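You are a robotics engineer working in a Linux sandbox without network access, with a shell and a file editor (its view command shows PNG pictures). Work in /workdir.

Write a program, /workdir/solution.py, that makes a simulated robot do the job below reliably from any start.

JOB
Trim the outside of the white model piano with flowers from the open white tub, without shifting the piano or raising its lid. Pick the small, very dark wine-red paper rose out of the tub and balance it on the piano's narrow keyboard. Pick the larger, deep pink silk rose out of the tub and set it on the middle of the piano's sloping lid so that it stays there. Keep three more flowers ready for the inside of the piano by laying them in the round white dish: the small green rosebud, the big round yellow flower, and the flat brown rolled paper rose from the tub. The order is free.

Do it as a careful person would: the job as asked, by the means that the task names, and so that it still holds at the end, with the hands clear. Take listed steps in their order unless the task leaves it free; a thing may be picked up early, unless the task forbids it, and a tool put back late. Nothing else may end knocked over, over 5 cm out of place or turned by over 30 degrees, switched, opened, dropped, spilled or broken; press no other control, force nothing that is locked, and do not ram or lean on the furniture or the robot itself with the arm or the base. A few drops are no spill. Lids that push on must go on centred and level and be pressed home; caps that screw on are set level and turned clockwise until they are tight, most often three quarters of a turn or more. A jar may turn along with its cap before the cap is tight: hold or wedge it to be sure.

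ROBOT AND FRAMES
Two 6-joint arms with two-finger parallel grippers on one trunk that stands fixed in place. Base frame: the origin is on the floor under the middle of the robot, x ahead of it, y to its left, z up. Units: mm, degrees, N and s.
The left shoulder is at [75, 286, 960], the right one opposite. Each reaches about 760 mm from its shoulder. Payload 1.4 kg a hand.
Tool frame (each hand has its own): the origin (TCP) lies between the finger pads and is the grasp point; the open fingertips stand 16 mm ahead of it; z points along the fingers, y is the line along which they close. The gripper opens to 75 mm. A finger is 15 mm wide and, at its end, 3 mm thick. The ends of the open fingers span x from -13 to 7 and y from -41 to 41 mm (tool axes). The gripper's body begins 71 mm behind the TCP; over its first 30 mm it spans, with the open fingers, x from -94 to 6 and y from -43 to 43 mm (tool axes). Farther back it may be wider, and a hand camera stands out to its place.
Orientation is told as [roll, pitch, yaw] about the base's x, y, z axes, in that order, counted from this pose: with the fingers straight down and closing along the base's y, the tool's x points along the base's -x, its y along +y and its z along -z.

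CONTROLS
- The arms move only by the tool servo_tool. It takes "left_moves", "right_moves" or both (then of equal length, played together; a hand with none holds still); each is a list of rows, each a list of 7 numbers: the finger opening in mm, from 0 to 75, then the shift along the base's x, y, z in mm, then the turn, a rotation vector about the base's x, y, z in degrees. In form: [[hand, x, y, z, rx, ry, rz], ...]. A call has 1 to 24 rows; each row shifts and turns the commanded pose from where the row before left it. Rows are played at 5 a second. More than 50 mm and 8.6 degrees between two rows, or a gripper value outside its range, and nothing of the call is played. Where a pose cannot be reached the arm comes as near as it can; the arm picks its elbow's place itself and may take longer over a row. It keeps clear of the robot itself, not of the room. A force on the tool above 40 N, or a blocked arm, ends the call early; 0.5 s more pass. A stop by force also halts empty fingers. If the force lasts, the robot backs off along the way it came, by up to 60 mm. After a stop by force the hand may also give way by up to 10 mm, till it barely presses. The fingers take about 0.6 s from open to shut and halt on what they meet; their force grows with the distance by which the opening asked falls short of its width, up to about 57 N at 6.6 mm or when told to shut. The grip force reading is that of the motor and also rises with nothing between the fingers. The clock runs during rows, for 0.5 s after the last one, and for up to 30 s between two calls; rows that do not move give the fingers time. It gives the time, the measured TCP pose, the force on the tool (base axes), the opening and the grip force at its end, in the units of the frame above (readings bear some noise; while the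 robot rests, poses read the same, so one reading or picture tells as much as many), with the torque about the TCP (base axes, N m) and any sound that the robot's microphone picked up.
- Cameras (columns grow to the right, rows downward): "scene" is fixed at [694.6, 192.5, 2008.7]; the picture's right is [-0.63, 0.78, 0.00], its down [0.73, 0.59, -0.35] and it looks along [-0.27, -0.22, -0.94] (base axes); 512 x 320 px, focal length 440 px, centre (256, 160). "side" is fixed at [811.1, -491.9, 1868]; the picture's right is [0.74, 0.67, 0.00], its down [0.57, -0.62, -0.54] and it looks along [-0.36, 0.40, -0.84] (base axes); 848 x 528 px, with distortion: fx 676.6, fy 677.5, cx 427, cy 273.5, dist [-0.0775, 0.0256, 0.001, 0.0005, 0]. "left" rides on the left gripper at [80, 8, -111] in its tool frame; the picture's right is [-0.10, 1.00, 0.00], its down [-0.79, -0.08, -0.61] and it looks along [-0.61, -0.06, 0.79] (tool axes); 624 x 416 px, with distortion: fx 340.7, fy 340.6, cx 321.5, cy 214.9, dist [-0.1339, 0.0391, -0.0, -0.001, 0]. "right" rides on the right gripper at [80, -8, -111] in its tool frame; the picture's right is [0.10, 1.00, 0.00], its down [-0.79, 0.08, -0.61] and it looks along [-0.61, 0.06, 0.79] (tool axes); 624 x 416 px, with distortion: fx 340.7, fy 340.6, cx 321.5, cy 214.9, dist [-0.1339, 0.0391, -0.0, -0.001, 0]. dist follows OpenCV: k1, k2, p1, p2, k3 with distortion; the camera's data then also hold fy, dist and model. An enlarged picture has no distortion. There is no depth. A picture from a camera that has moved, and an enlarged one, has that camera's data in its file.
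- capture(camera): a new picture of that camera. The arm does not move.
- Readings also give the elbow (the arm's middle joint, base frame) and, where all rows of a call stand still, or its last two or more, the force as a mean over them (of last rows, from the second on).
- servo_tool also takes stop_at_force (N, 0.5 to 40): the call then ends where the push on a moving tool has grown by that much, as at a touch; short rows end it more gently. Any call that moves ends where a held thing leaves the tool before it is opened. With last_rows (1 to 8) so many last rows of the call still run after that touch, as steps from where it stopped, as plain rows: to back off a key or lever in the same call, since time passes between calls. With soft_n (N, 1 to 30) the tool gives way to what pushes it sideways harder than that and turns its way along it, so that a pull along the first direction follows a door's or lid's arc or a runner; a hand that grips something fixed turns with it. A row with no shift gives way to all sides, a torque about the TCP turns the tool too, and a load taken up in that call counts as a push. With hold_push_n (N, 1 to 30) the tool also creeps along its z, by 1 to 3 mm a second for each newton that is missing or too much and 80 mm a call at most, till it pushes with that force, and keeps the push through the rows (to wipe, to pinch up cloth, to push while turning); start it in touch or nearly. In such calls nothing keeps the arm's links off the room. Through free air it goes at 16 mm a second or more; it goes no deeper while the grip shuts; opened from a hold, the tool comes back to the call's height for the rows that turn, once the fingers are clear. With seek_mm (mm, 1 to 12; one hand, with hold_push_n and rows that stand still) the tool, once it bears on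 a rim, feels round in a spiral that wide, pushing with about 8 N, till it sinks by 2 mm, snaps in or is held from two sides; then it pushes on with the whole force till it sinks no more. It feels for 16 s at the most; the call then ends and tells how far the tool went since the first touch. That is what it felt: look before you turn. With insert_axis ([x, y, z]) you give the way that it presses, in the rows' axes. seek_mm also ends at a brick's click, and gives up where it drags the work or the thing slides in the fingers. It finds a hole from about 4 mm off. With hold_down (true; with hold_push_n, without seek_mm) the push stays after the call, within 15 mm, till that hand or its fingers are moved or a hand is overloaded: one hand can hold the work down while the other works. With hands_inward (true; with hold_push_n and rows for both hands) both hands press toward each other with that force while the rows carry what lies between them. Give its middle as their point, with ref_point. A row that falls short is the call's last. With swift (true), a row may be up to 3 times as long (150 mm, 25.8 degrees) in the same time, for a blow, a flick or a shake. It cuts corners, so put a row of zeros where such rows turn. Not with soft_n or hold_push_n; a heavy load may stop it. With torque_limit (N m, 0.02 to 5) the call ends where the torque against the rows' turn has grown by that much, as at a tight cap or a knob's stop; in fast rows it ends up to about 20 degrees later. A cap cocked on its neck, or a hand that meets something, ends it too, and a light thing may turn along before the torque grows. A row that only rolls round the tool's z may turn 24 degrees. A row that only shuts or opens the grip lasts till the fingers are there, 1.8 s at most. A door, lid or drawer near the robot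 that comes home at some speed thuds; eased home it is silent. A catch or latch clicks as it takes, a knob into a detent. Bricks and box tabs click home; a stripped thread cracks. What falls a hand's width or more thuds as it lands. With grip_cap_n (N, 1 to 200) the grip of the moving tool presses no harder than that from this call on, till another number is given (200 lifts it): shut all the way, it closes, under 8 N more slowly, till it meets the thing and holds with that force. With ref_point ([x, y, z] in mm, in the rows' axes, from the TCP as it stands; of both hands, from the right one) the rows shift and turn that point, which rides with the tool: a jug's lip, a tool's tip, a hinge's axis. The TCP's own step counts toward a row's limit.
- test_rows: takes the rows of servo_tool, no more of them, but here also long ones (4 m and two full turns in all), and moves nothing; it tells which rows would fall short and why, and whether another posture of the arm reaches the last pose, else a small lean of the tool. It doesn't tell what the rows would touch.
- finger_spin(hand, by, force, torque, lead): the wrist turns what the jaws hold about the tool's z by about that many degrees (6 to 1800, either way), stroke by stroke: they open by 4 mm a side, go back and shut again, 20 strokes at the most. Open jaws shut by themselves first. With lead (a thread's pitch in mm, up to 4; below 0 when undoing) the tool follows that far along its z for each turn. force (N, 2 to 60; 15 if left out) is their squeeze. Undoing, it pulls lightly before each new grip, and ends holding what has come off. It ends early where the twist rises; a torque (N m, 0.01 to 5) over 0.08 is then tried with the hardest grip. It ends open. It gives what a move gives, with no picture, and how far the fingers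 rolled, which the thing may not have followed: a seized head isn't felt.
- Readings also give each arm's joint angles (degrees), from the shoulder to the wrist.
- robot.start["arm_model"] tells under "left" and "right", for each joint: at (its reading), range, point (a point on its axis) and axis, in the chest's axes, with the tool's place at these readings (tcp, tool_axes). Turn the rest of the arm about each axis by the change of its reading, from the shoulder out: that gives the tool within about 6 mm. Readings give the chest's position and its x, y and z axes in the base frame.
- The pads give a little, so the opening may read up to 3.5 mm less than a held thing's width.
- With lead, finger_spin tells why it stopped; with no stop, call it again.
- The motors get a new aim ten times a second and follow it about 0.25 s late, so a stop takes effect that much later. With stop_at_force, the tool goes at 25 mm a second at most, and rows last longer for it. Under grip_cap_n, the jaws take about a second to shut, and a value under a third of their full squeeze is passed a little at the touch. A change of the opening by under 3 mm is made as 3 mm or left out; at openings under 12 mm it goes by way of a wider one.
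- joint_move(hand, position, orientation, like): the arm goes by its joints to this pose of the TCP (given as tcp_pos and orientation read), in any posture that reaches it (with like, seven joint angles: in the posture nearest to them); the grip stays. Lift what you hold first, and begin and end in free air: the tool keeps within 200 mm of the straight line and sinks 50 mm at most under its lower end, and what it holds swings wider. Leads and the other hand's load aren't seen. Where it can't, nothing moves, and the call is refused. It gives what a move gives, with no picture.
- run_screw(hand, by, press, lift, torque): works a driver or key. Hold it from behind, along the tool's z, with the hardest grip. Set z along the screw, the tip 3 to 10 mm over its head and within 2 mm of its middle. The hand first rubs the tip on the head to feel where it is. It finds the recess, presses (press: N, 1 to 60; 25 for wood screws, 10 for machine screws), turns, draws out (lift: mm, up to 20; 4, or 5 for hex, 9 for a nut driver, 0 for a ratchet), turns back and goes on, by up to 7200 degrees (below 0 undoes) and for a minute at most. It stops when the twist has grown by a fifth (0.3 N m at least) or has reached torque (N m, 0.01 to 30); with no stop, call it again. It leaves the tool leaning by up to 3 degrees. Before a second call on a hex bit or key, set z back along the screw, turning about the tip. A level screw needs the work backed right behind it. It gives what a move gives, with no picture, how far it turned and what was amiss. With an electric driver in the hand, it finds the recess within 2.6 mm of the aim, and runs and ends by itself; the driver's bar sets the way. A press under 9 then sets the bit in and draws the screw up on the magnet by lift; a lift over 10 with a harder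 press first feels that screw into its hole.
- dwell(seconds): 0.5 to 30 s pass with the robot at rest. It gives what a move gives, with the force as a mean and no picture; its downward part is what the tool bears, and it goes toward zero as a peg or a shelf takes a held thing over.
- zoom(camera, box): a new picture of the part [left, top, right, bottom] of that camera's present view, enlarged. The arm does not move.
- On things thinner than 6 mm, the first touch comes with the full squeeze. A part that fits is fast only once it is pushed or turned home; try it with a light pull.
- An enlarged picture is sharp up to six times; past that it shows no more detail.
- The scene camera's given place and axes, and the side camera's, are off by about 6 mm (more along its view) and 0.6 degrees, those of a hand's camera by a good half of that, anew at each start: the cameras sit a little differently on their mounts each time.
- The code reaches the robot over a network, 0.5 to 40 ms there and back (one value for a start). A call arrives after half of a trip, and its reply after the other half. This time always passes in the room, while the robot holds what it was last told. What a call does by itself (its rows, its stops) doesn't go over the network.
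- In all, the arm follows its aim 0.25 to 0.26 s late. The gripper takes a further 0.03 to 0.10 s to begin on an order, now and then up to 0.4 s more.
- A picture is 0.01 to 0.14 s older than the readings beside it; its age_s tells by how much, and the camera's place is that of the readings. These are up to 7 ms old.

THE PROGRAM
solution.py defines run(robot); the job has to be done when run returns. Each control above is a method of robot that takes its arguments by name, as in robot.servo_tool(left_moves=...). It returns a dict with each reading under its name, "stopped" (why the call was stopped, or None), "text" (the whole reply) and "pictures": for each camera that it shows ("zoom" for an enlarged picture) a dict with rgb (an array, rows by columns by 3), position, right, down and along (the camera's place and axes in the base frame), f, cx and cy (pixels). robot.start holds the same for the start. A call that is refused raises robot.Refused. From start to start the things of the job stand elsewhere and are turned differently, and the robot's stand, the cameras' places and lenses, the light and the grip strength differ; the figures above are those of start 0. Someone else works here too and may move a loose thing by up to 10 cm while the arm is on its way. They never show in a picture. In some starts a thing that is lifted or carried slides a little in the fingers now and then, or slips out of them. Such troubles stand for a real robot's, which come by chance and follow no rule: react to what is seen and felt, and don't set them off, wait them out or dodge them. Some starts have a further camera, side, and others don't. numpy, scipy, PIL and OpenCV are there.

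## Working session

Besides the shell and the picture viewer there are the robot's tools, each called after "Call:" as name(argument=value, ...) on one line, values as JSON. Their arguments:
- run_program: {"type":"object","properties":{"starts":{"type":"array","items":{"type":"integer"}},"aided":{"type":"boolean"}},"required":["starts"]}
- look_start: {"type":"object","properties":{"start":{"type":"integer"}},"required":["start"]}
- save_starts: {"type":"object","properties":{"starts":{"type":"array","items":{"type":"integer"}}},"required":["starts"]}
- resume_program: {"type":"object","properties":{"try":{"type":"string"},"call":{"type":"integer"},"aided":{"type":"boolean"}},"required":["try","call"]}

Start 0 reads:
clock: 0.0
left_tcp_pos: [261.3, 77.5, 998.0]
left_orientation: [0.8, 0.3, -0.3]
left_ft_force: [0.1, 0.8, -0.1]
left_moment: [-0.01, -0.01, -0.02]
left_opening: 75.0
left_gripper_force: 0.0
left_joint angles: [42.4, 13.8, 0.0, 85.0, 81.9, 90.3, 42.1]
left_elbow: [120.8, 244.0, 1216.0]
right_tcp_pos: [306.1, -141.4, 1002.0]
right_orientation: [0.4, -1.1, 0.0]
right_ft_force: [0.2, -0.4, 0.0]
right_moment: [-0.02, -0.01, -0.01]
right_opening: 75.0
right_gripper_force: 0.0
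right_joint angles: [28.8, 12.0, 0.0, 86.1, 80.8, 90.2, 28.8]
right_elbow: [126.1, -264.0, 1217.9]
chest position: [0.2, -0.0, 960.1]
chest axes: [[1.0, -0.0002, 0.0], [0.0002, 1.0, 0.0], [0.0, 0.0, 1.0]]
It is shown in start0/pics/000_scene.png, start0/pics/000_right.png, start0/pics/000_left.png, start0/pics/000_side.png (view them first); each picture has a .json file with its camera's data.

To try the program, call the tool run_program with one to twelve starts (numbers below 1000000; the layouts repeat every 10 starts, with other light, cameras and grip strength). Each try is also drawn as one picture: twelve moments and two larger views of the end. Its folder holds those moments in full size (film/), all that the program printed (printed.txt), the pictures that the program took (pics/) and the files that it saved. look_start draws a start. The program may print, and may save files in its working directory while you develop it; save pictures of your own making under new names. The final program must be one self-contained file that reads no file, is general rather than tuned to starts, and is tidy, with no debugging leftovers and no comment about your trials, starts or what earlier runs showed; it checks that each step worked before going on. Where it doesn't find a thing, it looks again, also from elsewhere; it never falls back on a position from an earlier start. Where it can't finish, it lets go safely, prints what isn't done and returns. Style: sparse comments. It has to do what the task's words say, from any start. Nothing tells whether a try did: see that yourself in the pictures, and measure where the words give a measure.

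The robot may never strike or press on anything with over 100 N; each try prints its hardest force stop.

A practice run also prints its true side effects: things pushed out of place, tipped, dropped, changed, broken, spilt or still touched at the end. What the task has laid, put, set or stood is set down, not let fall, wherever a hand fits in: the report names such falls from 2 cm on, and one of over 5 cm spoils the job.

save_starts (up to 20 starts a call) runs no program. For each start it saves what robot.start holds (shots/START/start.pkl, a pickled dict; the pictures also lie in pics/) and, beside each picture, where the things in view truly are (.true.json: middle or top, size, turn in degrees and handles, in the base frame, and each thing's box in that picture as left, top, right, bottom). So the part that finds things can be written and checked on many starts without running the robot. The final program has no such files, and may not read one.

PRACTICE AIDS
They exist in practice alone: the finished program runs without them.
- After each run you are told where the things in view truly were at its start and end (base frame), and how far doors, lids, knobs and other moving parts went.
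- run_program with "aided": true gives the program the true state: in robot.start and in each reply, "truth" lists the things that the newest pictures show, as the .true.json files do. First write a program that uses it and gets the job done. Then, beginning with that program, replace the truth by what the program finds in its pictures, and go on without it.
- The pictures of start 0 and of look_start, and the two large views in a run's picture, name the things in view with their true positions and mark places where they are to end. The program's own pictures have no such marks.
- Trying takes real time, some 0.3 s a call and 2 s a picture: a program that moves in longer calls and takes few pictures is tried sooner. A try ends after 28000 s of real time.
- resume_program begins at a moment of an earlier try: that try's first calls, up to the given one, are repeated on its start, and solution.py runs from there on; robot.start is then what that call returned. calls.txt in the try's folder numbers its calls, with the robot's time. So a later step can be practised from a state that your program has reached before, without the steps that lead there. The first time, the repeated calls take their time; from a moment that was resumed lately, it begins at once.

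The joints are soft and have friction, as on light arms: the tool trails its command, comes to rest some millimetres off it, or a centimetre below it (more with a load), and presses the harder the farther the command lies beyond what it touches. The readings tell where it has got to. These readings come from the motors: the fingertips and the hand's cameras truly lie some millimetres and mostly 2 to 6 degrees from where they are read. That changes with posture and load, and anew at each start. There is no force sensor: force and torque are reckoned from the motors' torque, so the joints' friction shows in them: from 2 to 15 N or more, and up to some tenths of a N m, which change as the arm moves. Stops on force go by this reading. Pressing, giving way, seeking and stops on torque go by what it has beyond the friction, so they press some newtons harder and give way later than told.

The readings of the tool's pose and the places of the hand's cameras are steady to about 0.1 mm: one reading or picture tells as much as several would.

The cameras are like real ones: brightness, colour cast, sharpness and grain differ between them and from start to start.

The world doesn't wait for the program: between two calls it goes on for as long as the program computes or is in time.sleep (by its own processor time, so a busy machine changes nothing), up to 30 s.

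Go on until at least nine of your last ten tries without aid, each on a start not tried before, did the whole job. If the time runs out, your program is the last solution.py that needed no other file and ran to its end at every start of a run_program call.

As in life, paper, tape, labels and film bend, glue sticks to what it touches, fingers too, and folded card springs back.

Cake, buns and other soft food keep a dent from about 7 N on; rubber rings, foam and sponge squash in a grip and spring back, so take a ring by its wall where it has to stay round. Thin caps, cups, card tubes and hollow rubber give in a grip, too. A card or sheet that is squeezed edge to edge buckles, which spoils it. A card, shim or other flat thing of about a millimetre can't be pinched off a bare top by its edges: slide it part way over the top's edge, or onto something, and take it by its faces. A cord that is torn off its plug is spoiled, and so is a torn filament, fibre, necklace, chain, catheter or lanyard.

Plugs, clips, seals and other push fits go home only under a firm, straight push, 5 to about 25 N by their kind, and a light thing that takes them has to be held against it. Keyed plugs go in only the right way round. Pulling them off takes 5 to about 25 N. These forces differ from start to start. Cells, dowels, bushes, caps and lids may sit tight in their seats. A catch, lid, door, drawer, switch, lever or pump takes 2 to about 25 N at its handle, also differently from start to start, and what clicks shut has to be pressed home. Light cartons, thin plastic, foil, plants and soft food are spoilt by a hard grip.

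```bash
cd /workdir; ls -laR . | head -50; cat start0/pics/*.json; nproc; free -g; python3 -c "import sys, numpy, scipy, cv2, PIL; print(sys.version, numpy.__version__, scipy.__version__, cv2.__version__, PIL.__version__)"; pip list 2>/dev/null
```

```text
.:
total 16
drwxr-xr-x  4 agent agent 4096 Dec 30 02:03 .
drwxr-xr-x 22 root  root  4096 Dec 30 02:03 ..
drwxr-xr-x  2 agent agent 4096 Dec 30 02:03 pics
drwxr-xr-x  3 agent agent 4096 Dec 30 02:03 start0

./pics:
total 8
drwxr-xr-x 2 agent agent 4096 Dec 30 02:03 .
drwxr-xr-x 4 agent agent 4096 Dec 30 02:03 ..

./start0:
total 12
drwxr-xr-x 3 agent agent 4096 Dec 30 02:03 .
drwxr-xr-x 4 agent agent 4096 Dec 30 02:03 ..
drwxr-xr-x 2 agent agent 4096 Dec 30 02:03 pics

./start0/pics:
total 1828
drwxr-xr-x 2 agent agent   4096 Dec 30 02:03 .
drwxr-xr-x 3 agent agent   4096 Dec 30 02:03 ..
-rw-r--r-- 1 agent agent    272 Jan  1  1970 000_left.json
-rw-r--r-- 1 agent agent 388265 Jan  1  1970 000_left.png
-rw-r--r-- 1 agent agent    272 Jan  1  1970 000_right.json
-rw-r--r-- 1 agent agent 342599 Jan  1  1970 000_right.png
-rw-r--r-- 1 agent agent    196 Jan  1  1970 000_scene.json
-rw-r--r-- 1 agent agent 309227 Jan  1  1970 000_scene.png
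-rw-r--r-- 1 agent agent    272 Jan  1  1970 000_side.json
-rw-r--r-- 1 agent agent 800108 Jan  1  1970 000_side.png
{"position": [181.1, 84.8, 1110.0], "right": [0.1014, 0.9948, 0.0133], "down": [0.7896, -0.0886, 0.6073], "along": [0.6052, -0.0511, -0.7944], "f": 340.7, "cx": 321.5, "cy": 214.9, "fy": 340.6, "dist": [-0.1339, 0.0391, -0.0, -0.001, 0], "model": "radial", "age_s": 0.032}{"position": [222.2, -151.4, 1112.3], "right": [-0.0993, 0.995, 0.0046], "down": [0.7742, 0.0744, 0.6286], "along": [0.6251, 0.0659, -0.7778], "f": 340.7, "cx": 321.5, "cy": 214.9, "fy": 340.6, "dist": [-0.1339, 0.0391, -0.0, -0.001, 0], "model": "radial", "age_s": 0.031}{"position": [694.6, 192.5, 2008.7], "right": [-0.6281, 0.7782, 0.0], "down": [0.7296, 0.5889, -0.3478], "along": [-0.2706, -0.2184, -0.9376], "f": 439.6, "cx": 256.0, "cy": 160.0, "age_s": 0.047}{"position": [811.1, -491.9, 1868.0], "right": [0.7397, 0.6729, 0.0], "down": [0.5653, -0.6215, -0.5424], "along": [-0.365, 0.4013, -0.8401], "f": 676.6, "cx": 427.0, "cy": 273.5, "fy": 677.5, "dist": [-0.0775, 0.0256, 0.001, 0.0005, 0], "model": "radial", "age_s": 0.048}2
               total        used        free      shared  buff/cache   available
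Mem:               3           0           3           0           0           3
Swap:              0           0           0
3.13.15 (main, Aug  5 2026, 12:25:43) [GCC 15.3.0] 2.3.5 1.16.1 4.12.0 12.3.0
```

View /workdir/start0/pics/000_scene.png

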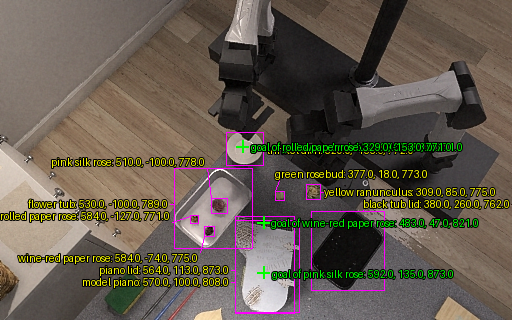

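View /workdir/start0/pics/000_side.png

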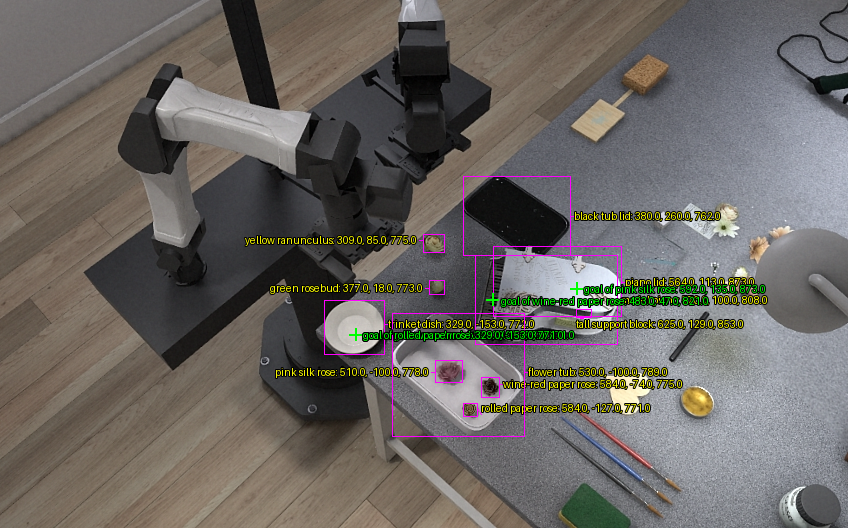

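View /workdir/start0/pics/000_left.png

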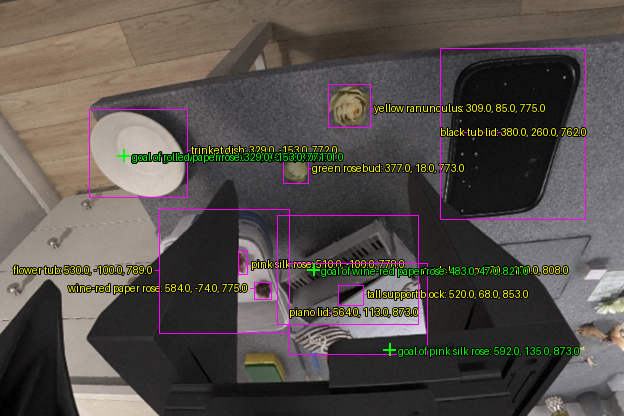

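View /workdir/start0/pics/000_right.png

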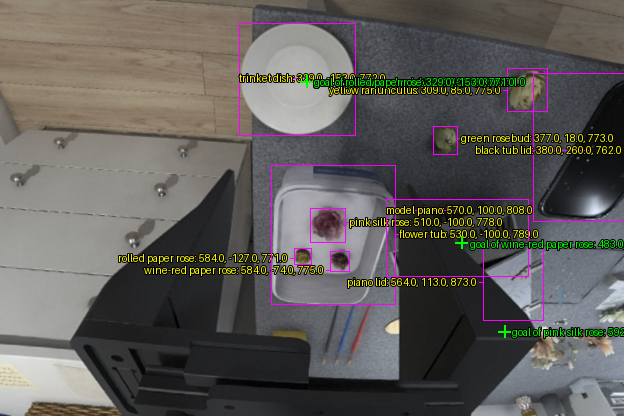

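Call:
save_starts(starts=[0,1,2,3,4,5,6,7,8,9,10,11,12,13,14,15,16,17,18,19])

```text
shots/0: start.pkl, pics/000_scene.true.json, pics/000_right.true.json, pics/000_left.true.json, pics/000_side.true.json
shots/1: start.pkl, pics/000_scene.true.json, pics/000_right.true.json, pics/000_left.true.json, pics/000_side.true.json
shots/2: start.pkl, pics/000_scene.true.json, pics/000_right.true.json, pics/000_left.true.json, pics/000_side.true.json
shots/3: start.pkl, pics/000_scene.true.json, pics/000_right.true.json, pics/000_left.true.json, pics/000_side.true.json
shots/4: start.pkl, pics/000_scene.true.json, pics/000_right.true.json, pics/000_left.true.json, pics/000_side.true.json
shots/5: start.pkl, pics/000_scene.true.json, pics/000_right.true.json, pics/000_left.true.json, pics/000_side.true.json
shots/6: start.pkl, pics/000_scene.true.json, pics/000_right.true.json, pics/000_left.true.json, pics/000_side.true.json
shots/7: start.pkl, pics/000_scene.true.json, pics/000_right.true.json, pics/000_left.true.json, pics/000_side.true.json
shots/8: start.pkl, pics/000_scene.true.json, pics/000_right.true.json, pics/000_left.true.json, pics/000_side.true.json
shots/9: start.pkl, pics/000_scene.true.json, pics/000_right.true.json, pics/000_left.true.json, pics/000_side.true.json
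shots/10: start.pkl, pics/000_scene.true.json, pics/000_right.true.json, pics/000_left.true.json, pics/000_side.true.json
shots/11: start.pkl, pics/000_scene.true.json, pics/000_right.true.json, pics/000_left.true.json, pics/000_side.true.json
shots/12: start.pkl, pics/000_scene.true.json, pics/000_right.true.json, pics/000_left.true.json, pics/000_side.true.json
shots/13: start.pkl, pics/000_scene.true.json, pics/000_right.true.json, pics/000_left.true.json, pics/000_side.true.json
shots/14: start.pkl, pics/000_scene.true.json, pics/000_right.true.json, pics/000_left.true.json, pics/000_side.true.json
shots/15: start.pkl, pics/000_scene.true.json, pics/000_right.true.json, pics/000_left.true.json, pics/000_side.true.json
shots/16: start.pkl, pics/000_scene.true.json, pics/000_right.true.json, pics/000_left.true.json, pics/000_side.true.json
shots/17: start.pkl, pics/000_scene.true.json, pics/000_right.true.json, pics/000_left.true.json, pics/000_side.true.json
shots/18: start.pkl, pics/000_scene.true.json, pics/000_right.true.json, pics/000_left.true.json, pics/000_side.true.json
shots/19: start.pkl, pics/000_scene.true.json, pics/000_right.true.json, pics/000_left.true.json, pics/000_side.true.json
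```

```bash
cd /workdir; ls -R shots/0; for f in shots/0/pics/*.true.json; do echo $f; cat $f; echo; done; python3 -c "
import pickle
d=pickle.load(open('shots/0/start.pkl','rb'))
for k,v in d.items():
    if k=='pictures':
        for c,p in v.items(): print(c,{a:(b if a!='rgb' else (b.shape,b.dtype)) for a,b in p.items()})
    else: print(k,repr(v))
"
```

```text
shots/0:
pics
start.pkl

shots/0/pics:
000_left.json
000_left.png
000_left.true.json
000_right.json
000_right.png
000_right.true.json
000_scene.json
000_scene.png
000_scene.true.json
000_side.json
000_side.png
000_side.true.json
shots/0/pics/000_left.true.json
{"time_s": 0.0, "things": [{"name": "wine-red paper rose", "centre": [584.0, -74.0, 775.0], "size": [27.0, 33.0, 23.0], "yaw": -90.0, "tilt": 0, "foot_top_z": [763.0, 786.0], "box": [254, 282, 271, 299]}, {"name": "piano keyboard", "top": [483.0, 47.0, 821.0], "size": [140.0, 26.0], "yaw": -60.0}, {"name": "pink silk rose", "centre": [510.0, -100.0, 778.0], "size": [46.0, 40.0, 30.0], "yaw": -90.0, "tilt": 0, "foot_top_z": [763.0, 793.0], "box": [238, 250, 247, 274]}, {"name": "piano lid top", "top": [592.0, 135.0, 873.0], "size": [80.0, 70.0], "yaw": -60.0}, {"name": "green rosebud", "centre": [377.0, 18.0, 773.0], "size": [25.0, 27.0, 26.0], "yaw": -36.0, "tilt": 0, "foot_top_z": [760.0, 786.0], "box": [283, 157, 308, 183]}, {"name": "trinket dish", "centre": [329.0, -153.0, 772.0], "size": [110.0, 110.0, 24.0], "yaw": -173.0, "tilt": 0, "foot_top_z": [760.0, 784.0], "box": [89, 109, 187, 197]}, {"name": "yellow ranunculus", "centre": [309.0, 85.0, 775.0], "size": [44.0, 42.0, 29.0], "yaw": -179.0, "tilt": 0, "foot_top_z": [760.0, 789.0], "box": [328, 84, 370, 127]}, {"name": "rolled paper rose", "centre": [584.0, -127.0, 771.0], "size": [25.0, 24.0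, 15.0], "yaw": -90.0, "tilt": 0, "foot_top_z": [763.0, 778.0]}, {"name": "tall support block", "centre": [520.0, 68.0, 853.0], "size": [28.0, 23.0, 36.0], "yaw": -60.0, "tilt": 0, "foot_top_z": [835.0, 871.0], "box": [338, 285, 363, 305]}, {"name": "flower tub", "centre": [530.0, -100.0, 789.0], "size": [130.0, 203.0, 58.0], "yaw": -90.0, "tilt": 0, "foot_top_z": [760.0, 818.0], "box": [159, 209, 289, 333]}, {"name": "black tub lid", "centre": [380.0, 260.0, 762.0], "size": [134.0, 207.0, 4.0], "yaw": -90.0, "tilt": 0, "foot_top_z": [760.0, 763.0], "box": [440, 48, 585, 219]}, {"name": "piano lid", "centre": [564.0, 113.0, 873.0], "handles": [[548.0, 10.0, 889.0]], "moves": "turns", "axis": [-0.87, -0.5, 0.0], "pivot": [562.0, 186.0, 857.0], "now": 11.9, "shut_open": [12.0, 96.0], "box": [289, 263, 427, 354]}, {"name": "model piano", "centre": [570.0, 100.0, 808.0], "size": [155.0, 235.0, 97.0], "yaw": -60.0, "tilt": 0, "foot_top_z": [760.0, 857.0], "box": [277, 215, 418, 324]}, {"name": "tall support block", "centre": [625.0, 129.0, 853.0], "size": [28.0, 23.0, 36.0], "yaw": -60.0, "tilt": 0, "foot_top_z": [835.0, 871.0]}]}
shots/0/pics/000_right.true.json
{"time_s": 0.0, "things": [{"name": "wine-red paper rose", "centre": [584.0, -74.0, 775.0], "size": [27.0, 33.0, 23.0], "yaw": -90.0, "tilt": 0, "foot_top_z": [763.0, 786.0], "box": [330, 251, 349, 271]}, {"name": "piano keyboard", "top": [483.0, 47.0, 821.0], "size": [140.0, 26.0], "yaw": -60.0}, {"name": "pink silk rose", "centre": [510.0, -100.0, 778.0], "size": [46.0, 40.0, 30.0], "yaw": -90.0, "tilt": 0, "foot_top_z": [763.0, 793.0], "box": [310, 208, 345, 242]}, {"name": "piano lid top", "top": [592.0, 135.0, 873.0], "size": [80.0, 70.0], "yaw": -60.0}, {"name": "green rosebud", "centre": [377.0, 18.0, 773.0],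 "size": [25.0, 27.0, 26.0], "yaw": -36.0, "tilt": 0, "foot_top_z": [760.0, 786.0], "box": [433, 126, 457, 154]}, {"name": "trinket dish", "centre": [329.0, -153.0, 772.0], "size": [110.0, 110.0, 24.0], "yaw": -173.0, "tilt": 0, "foot_top_z": [760.0, 784.0], "box": [239, 23, 355, 135]}, {"name": "yellow ranunculus", "centre": [309.0, 85.0, 775.0], "size": [44.0, 42.0, 29.0], "yaw": -179.0, "tilt": 0, "foot_top_z": [760.0, 789.0], "box": [507, 68, 547, 111]}, {"name": "rolled paper rose", "centre": [584.0, -127.0, 771.0], "size": [25.0, 24.0, 15.0], "yaw": -90.0, "tilt": 0, "foot_top_z": [763.0, 778.0], "box": [294, 248, 311, 264]}, {"name": "tall support block", "centre": [520.0, 68.0, 853.0], "size": [28.0, 23.0, 36.0], "yaw": -60.0, "tilt": 0, "foot_top_z": [835.0, 871.0]}, {"name": "flower tub", "centre": [530.0, -100.0, 789.0], "size": [130.0, 203.0, 58.0], "yaw": -90.0, "tilt": 0, "foot_top_z": [760.0, 818.0], "box": [271, 165, 395, 304]}, {"name": "black tub lid", "centre": [380.0, 260.0, 762.0], "size": [134.0, 207.0, 4.0], "yaw": -90.0, "tilt": 0, "foot_top_z": [760.0, 763.0], "box": [533, 73, 649, 221]}, {"name": "piano lid", "centre": [564.0, 113.0, 873.0], "handles": [[548.0, 10.0, 889.0]], "moves": "turns", "axis": [-0.87, -0.5, 0.0], "pivot": [562.0, 186.0, 857.0], "now": 11.9, "shut_open": [12.0, 96.0], "box": [483, 245, 543, 320]}, {"name": "model piano", "centre": [570.0, 100.0, 808.0], "size": [155.0, 235.0, 97.0], "yaw": -60.0, "tilt": 0, "foot_top_z": [760.0, 857.0], "box": [386, 199, 528, 276]}, {"name": "tall support block", "centre": [625.0, 129.0, 853.0], "size": [28.0, 23.0, 36.0], "yaw": -60.0, "tilt": 0, "foot_top_z": [835.0, 871.0]}]}
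shots/0/pics/000_scene.true.json
{"time_s": 0.0, "things": [{"name": "wine-red paper rose", "centre": [584.0, -74.0, 775.0], "size": [27.0, 33.0, 23.0], "yaw": -90.0, "tilt": 0, "foot_top_z": [763.0, 786.0], "box": [204, 226, 214, 236]}, {"name": "piano keyboard", "top": [483.0, 47.0, 821.0], "size": [140.0, 26.0], "yaw": -60.0}, {"name": "pink silk rose", "centre": [510.0, -100.0, 778.0], "size": [46.0, 40.0, 30.0], "yaw": -90.0, "tilt": 0, "foot_top_z": [763.0, 793.0], "box": [211, 198, 227, 213]}, {"name": "piano lid top", "top": [592.0, 135.0, 873.0], "size": [80.0, 70.0], "yaw": -60.0}, {"name": "green rosebud", "centre": [377.0, 18.0, 773.0], "size": [25.0, 27.0, 26.0], "yaw": -36.0, "tilt": 0, "foot_top_z": [760.0, 786.0], "box": [275, 191, 284, 200]}, {"name": "trinket dish", "centre": [329.0, -153.0, 772.0], "size": [110.0, 110.0, 24.0], "yaw": -173.0, "tilt": 0, "foot_top_z": [760.0, 784.0], "box": [226, 132, 263, 165]}, {"name": "yellow ranunculus", "centre": [309.0, 85.0, 775.0], "size": [44.0, 42.0, 29.0], "yaw": -179.0, "tilt": 0, "foot_top_z": [760.0, 789.0], "box": [306, 184, 320, 199]}, {"name": "rolled paper rose", "centre": [584.0, -127.0, 771.0], "size": [25.0, 24.0, 15.0], "yaw": -90.0, "tilt": 0, "foot_top_z": [763.0, 778.0], "box": [190, 215, 198, 223]}, {"name": "tall support block", "centre": [520.0, 68.0, 853.0], "size": [28.0, 23.0, 36.0], "yaw": -60.0, "tilt": 0, "foot_top_z": [835.0, 871.0]}, {"name": "flower tub", "centre": [530.0, -100.0, 789.0], "size": [130.0, 203.0, 58.0], "yaw": -90.0, "tilt": 0, "foot_top_z": [760.0, 818.0], "box": [174, 168, 252, 248]}, {"name": "black tub lid", "centre": [380.0, 260.0, 762.0], "size": [134.0, 207.0, 4.0], "yaw": -90.0, "tilt": 0, "foot_top_z": [760.0, 763.0], "box": [311, 211, 384, 290]}, {"name": "piano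 lid", "centre": [564.0, 113.0, 873.0], "handles": [[548.0, 10.0, 889.0]], "moves": "turns", "axis": [-0.87, -0.5, 0.0], "pivot": [562.0, 186.0, 857.0], "now": 11.9, "shut_open": [12.0, 96.0], "box": [235, 220, 299, 312]}, {"name": "model piano", "centre": [570.0, 100.0, 808.0], "size": [155.0, 235.0, 97.0], "yaw": -60.0, "tilt": 0, "foot_top_z": [760.0, 857.0], "box": [235, 216, 294, 313]}, {"name": "tall support block", "centre": [625.0, 129.0, 853.0], "size": [28.0, 23.0, 36.0], "yaw": -60.0, "tilt": 0, "foot_top_z": [835.0, 871.0]}]}
shots/0/pics/000_side.true.json
{"time_s": 0.0, "things": [{"name": "wine-red paper rose", "centre": [584.0, -74.0, 775.0], "size": [27.0, 33.0, 23.0], "yaw": -90.0, "tilt": 0, "foot_top_z": [763.0, 786.0], "box": [481, 377, 499, 397]}, {"name": "piano keyboard", "top": [483.0, 47.0, 821.0], "size": [140.0, 26.0], "yaw": -60.0}, {"name": "pink silk rose", "centre": [510.0, -100.0, 778.0], "size": [46.0, 40.0, 30.0], "yaw": -90.0, "tilt": 0, "foot_top_z": [763.0, 793.0], "box": [435, 360, 462, 382]}, {"name": "piano lid top", "top": [592.0, 135.0, 873.0], "size": [80.0, 70.0], "yaw": -60.0}, {"name": "green rosebud", "centre": [377.0, 18.0, 773.0], "size": [25.0, 27.0, 26.0], "yaw": -36.0, "tilt": 0, "foot_top_z": [760.0, 786.0], "box": [429, 280, 444, 294]}, {"name": "trinket dish", "centre": [329.0, -153.0, 772.0], "size": [110.0, 110.0, 24.0], "yaw": -173.0, "tilt": 0, "foot_top_z": [760.0, 784.0], "box": [324, 300, 384, 354]}, {"name": "yellow ranunculus", "centre": [309.0, 85.0, 775.0], "size": [44.0, 42.0, 29.0], "yaw": -179.0, "tilt": 0, "foot_top_z": [760.0, 789.0], "box": [423, 234, 444, 252]}, {"name": "rolled paper rose", "centre": [584.0, -127.0, 771.0], "size": [25.0, 24.0, 15.0], "yaw": -90.0, "tilt": 0, "foot_top_z": [763.0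, 778.0], "box": [463, 403, 477, 416]}, {"name": "tall support block", "centre": [520.0, 68.0, 853.0], "size": [28.0, 23.0, 36.0], "yaw": -60.0, "tilt": 0, "foot_top_z": [835.0, 871.0]}, {"name": "flower tub", "centre": [530.0, -100.0, 789.0], "size": [130.0, 203.0, 58.0], "yaw": -90.0, "tilt": 0, "foot_top_z": [760.0, 818.0], "box": [392, 313, 524, 436]}, {"name": "black tub lid", "centre": [380.0, 260.0, 762.0], "size": [134.0, 207.0, 4.0], "yaw": -90.0, "tilt": 0, "foot_top_z": [760.0, 763.0], "box": [463, 176, 570, 255]}, {"name": "piano lid", "centre": [564.0, 113.0, 873.0], "handles": [[548.0, 10.0, 889.0]], "moves": "turns", "axis": [-0.87, -0.5, 0.0], "pivot": [562.0, 186.0, 857.0], "now": 11.9, "shut_open": [12.0, 96.0], "box": [493, 246, 621, 316]}, {"name": "model piano", "centre": [570.0, 100.0, 808.0], "size": [155.0, 235.0, 97.0], "yaw": -60.0, "tilt": 0, "foot_top_z": [760.0, 857.0], "box": [475, 255, 617, 344]}, {"name": "tall support block", "centre": [625.0, 129.0, 853.0], "size": [28.0, 23.0, 36.0], "yaw": -60.0, "tilt": 0, "foot_top_z": [835.0, 871.0], "box": [576, 309, 591, 317]}]}
stopped None
text 'clock: 0.0\nleft_tcp_pos: [261.3, 77.5, 998.0]\nleft_orientation: [0.8, 0.3, -0.3]\nleft_ft_force: [0.1, 0.8, -0.1]\nleft_moment: [-0.01, -0.01, -0.02]\nleft_opening: 75.0\nleft_gripper_force: 0.0\nleft_joint angles: [42.4, 13.8, 0.0, 85.0, 81.9, 90.3, 42.1]\nleft_elbow: [120.8, 244.0, 1216.0]\nright_tcp_pos: [306.1, -141.4, 1002.0]\nright_orientation: [0.4, -1.1, 0.0]\nright_ft_force: [0.2, -0.4, 0.0]\nright_moment: [-0.02, -0.01, -0.01]\nright_opening: 75.0\nright_gripper_force: 0.0\nright_joint angles: [28.8, 12.0, 0.0, 86.1, 80.8, 90.2, 28.8]\nright_elbow: [126.1, -264.0, 1217.9]\nchest position: [0.2, -0.0, 960.1]\nchest axes: [[1.0, -0.0002, 0.0],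 [0.0002, 1.0, 0.0], [0.0, 0.0, 1.0]]'
clock 0.0
left_tcp_pos [261.3, 77.5, 998.0]
left_orientation [0.8, 0.3, -0.3]
left_ft_force [0.1, 0.8, -0.1]
left_moment [-0.01, -0.01, -0.02]
left_opening 75.0
left_gripper_force 0.0
left_joint angles [42.4, 13.8, 0.0, 85.0, 81.9, 90.3, 42.1]
left_elbow [120.8, 244.0, 1216.0]
right_tcp_pos [306.1, -141.4, 1002.0]
right_orientation [0.4, -1.1, 0.0]
right_ft_force [0.2, -0.4, 0.0]
right_moment [-0.02, -0.01, -0.01]
right_opening 75.0
right_gripper_force 0.0
right_joint angles [28.8, 12.0, 0.0, 86.1, 80.8, 90.2, 28.8]
right_elbow [126.1, -264.0, 1217.9]
chest position [0.2, -0.0, 960.1]
chest axes [[1.0, -0.0002, 0.0], [0.0002, 1.0, 0.0], [0.0, 0.0, 1.0]]
scene {'position': array([ 694.6,  192.5, 2008.7]), 'right': array([-0.6281,  0.7782,  0.    ]), 'down': array([ 0.7296,  0.5889, -0.3478]), 'along': array([-0.2706, -0.2184, -0.9376]), 'f': 439.6, 'cx': 256.0, 'cy': 160.0, 'age_s': 0.047, 'rgb': ((320, 512, 3), dtype('uint8'))}
right {'position': array([ 222.2, -151.4, 1112.3]), 'right': array([-0.0993,  0.995 ,  0.0046]), 'down': array([0.7742, 0.0744, 0.6286]), 'along': array([ 0.6251,  0.0659, -0.7778]), 'f': 340.7, 'cx': 321.5, 'cy': 214.9, 'fy': 340.6, 'dist': array([-0.1339,  0.0391, -0.    , -0.001 ,  0.    ]), 'model': 'radial', 'age_s': 0.031, 'rgb': ((416, 624, 3), dtype('uint8'))}
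left {'position': array([ 181.1,   84.8, 1110. ]), 'right': array([0.1014, 0.9948, 0.0133]), 'down': array([ 0.7896, -0.0886,  0.6073]), 'along': array([ 0.6052, -0.0511, -0.7944]), 'f': 340.7, 'cx': 321.5, 'cy': 214.9, 'fy': 340.6, 'dist': array([-0.1339,  0.0391, -0.    , -0.001 ,  0.    ]), 'model': 'radial', 'age_s': 0.032, 'rgb': ((416, 624, 3), dtype('uint8'))}
side {'position': array([ 811.1, -491.9, 1868. ]), 'right': array([0.7397, 0.6729, 0.    ]), 'down': array([ 0.5653, -0.6215, -0.5424]), 'along': array([-0.365 ,  0.4013, -0.8401]), 'f': 676.6, 'cx': 427.0, 'cy': 273.5, 'fy': 677.5, 'dist': array([-0.0775,  0.0256,  0.001 ,  0.0005,  0.    ]), 'model': 'radial', 'age_s': 0.048, 'rgb': ((528, 848, 3), dtype('uint8'))}
arm_model {'left': {'at': [42.41, 13.82, 0.0, 85.02, 81.9, 90.35, 42.15], 'range': [[-148.0, 173.0], [-88.0, 118.0], [0.0, 0.0], [2.0, 175.0], [-88.0, 88.0], [2.0, 178.0], [-118.0, 118.0]], 'point': [[60.0, 300.0, -40.9], [74.8, 286.5, 0.0], [74.8, 286.5, 0.0], [121.3, 244.0, 256.4], [306.9, 74.5, 278.0], [335.3, 48.5, 203.5], [306.0, 75.6, 168.7]], 'axis': [[0.0, 0.0, -1.0], [0.6744, 0.7383, 0.0], [0.0, 0.0, 0.0], [0.6744, 0.7383, 0.0], [0.6744, 0.7383, 0.0], [0.7383, -0.6744, -0.013], [0.0055, -0.0132, 0.9999]], 'slides': [False, False, False, False, False, False, False], 'tcp': [261.2, 77.6, 38.0], 'tool_axes': [[-1.0, 0.0046, 0.0055], [0.0047, 0.9999, 0.0132], [-0.0055, 0.0132, -0.9999]]}, 'right': {'at': [28.82, 12.02, 0.0, 86.07, 80.77, 90.23, 28.75], 'range': [[-148.0, 173.0], [-88.0, 118.0], [0.0, 0.0], [2.0, 175.0], [-88.0, 88.0], [2.0, 178.0], [-118.0, 118.0]], 'point': [[60.0, -300.0, -40.9], [77.5, -290.3, 0.0], [77.5, -290.3, 0.0], [125.7, -263.8, 258.2], [345.6, -142.8, 283.2], [381.5, -123.1, 210.0], [347.6, -141.9, 173.9]], 'axis':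 [[0.0, 0.0, 1.0], [-0.482, 0.8762, 0.0], [0.0, 0.0, 0.0], [-0.482, 0.8762, 0.0], [-0.482, 0.8762, 0.0], [-0.876, -0.4819, -0.02], [0.0194, 0.0061, -0.9998]], 'slides': [False, False, False, False, False, False, False], 'tcp': [306.1, -141.2, 42.1], 'tool_axes': [[-0.9998, -0.001, -0.0195], [-0.0011, 1.0, 0.0061], [0.0194, 0.0061, -0.9998]]}}
```

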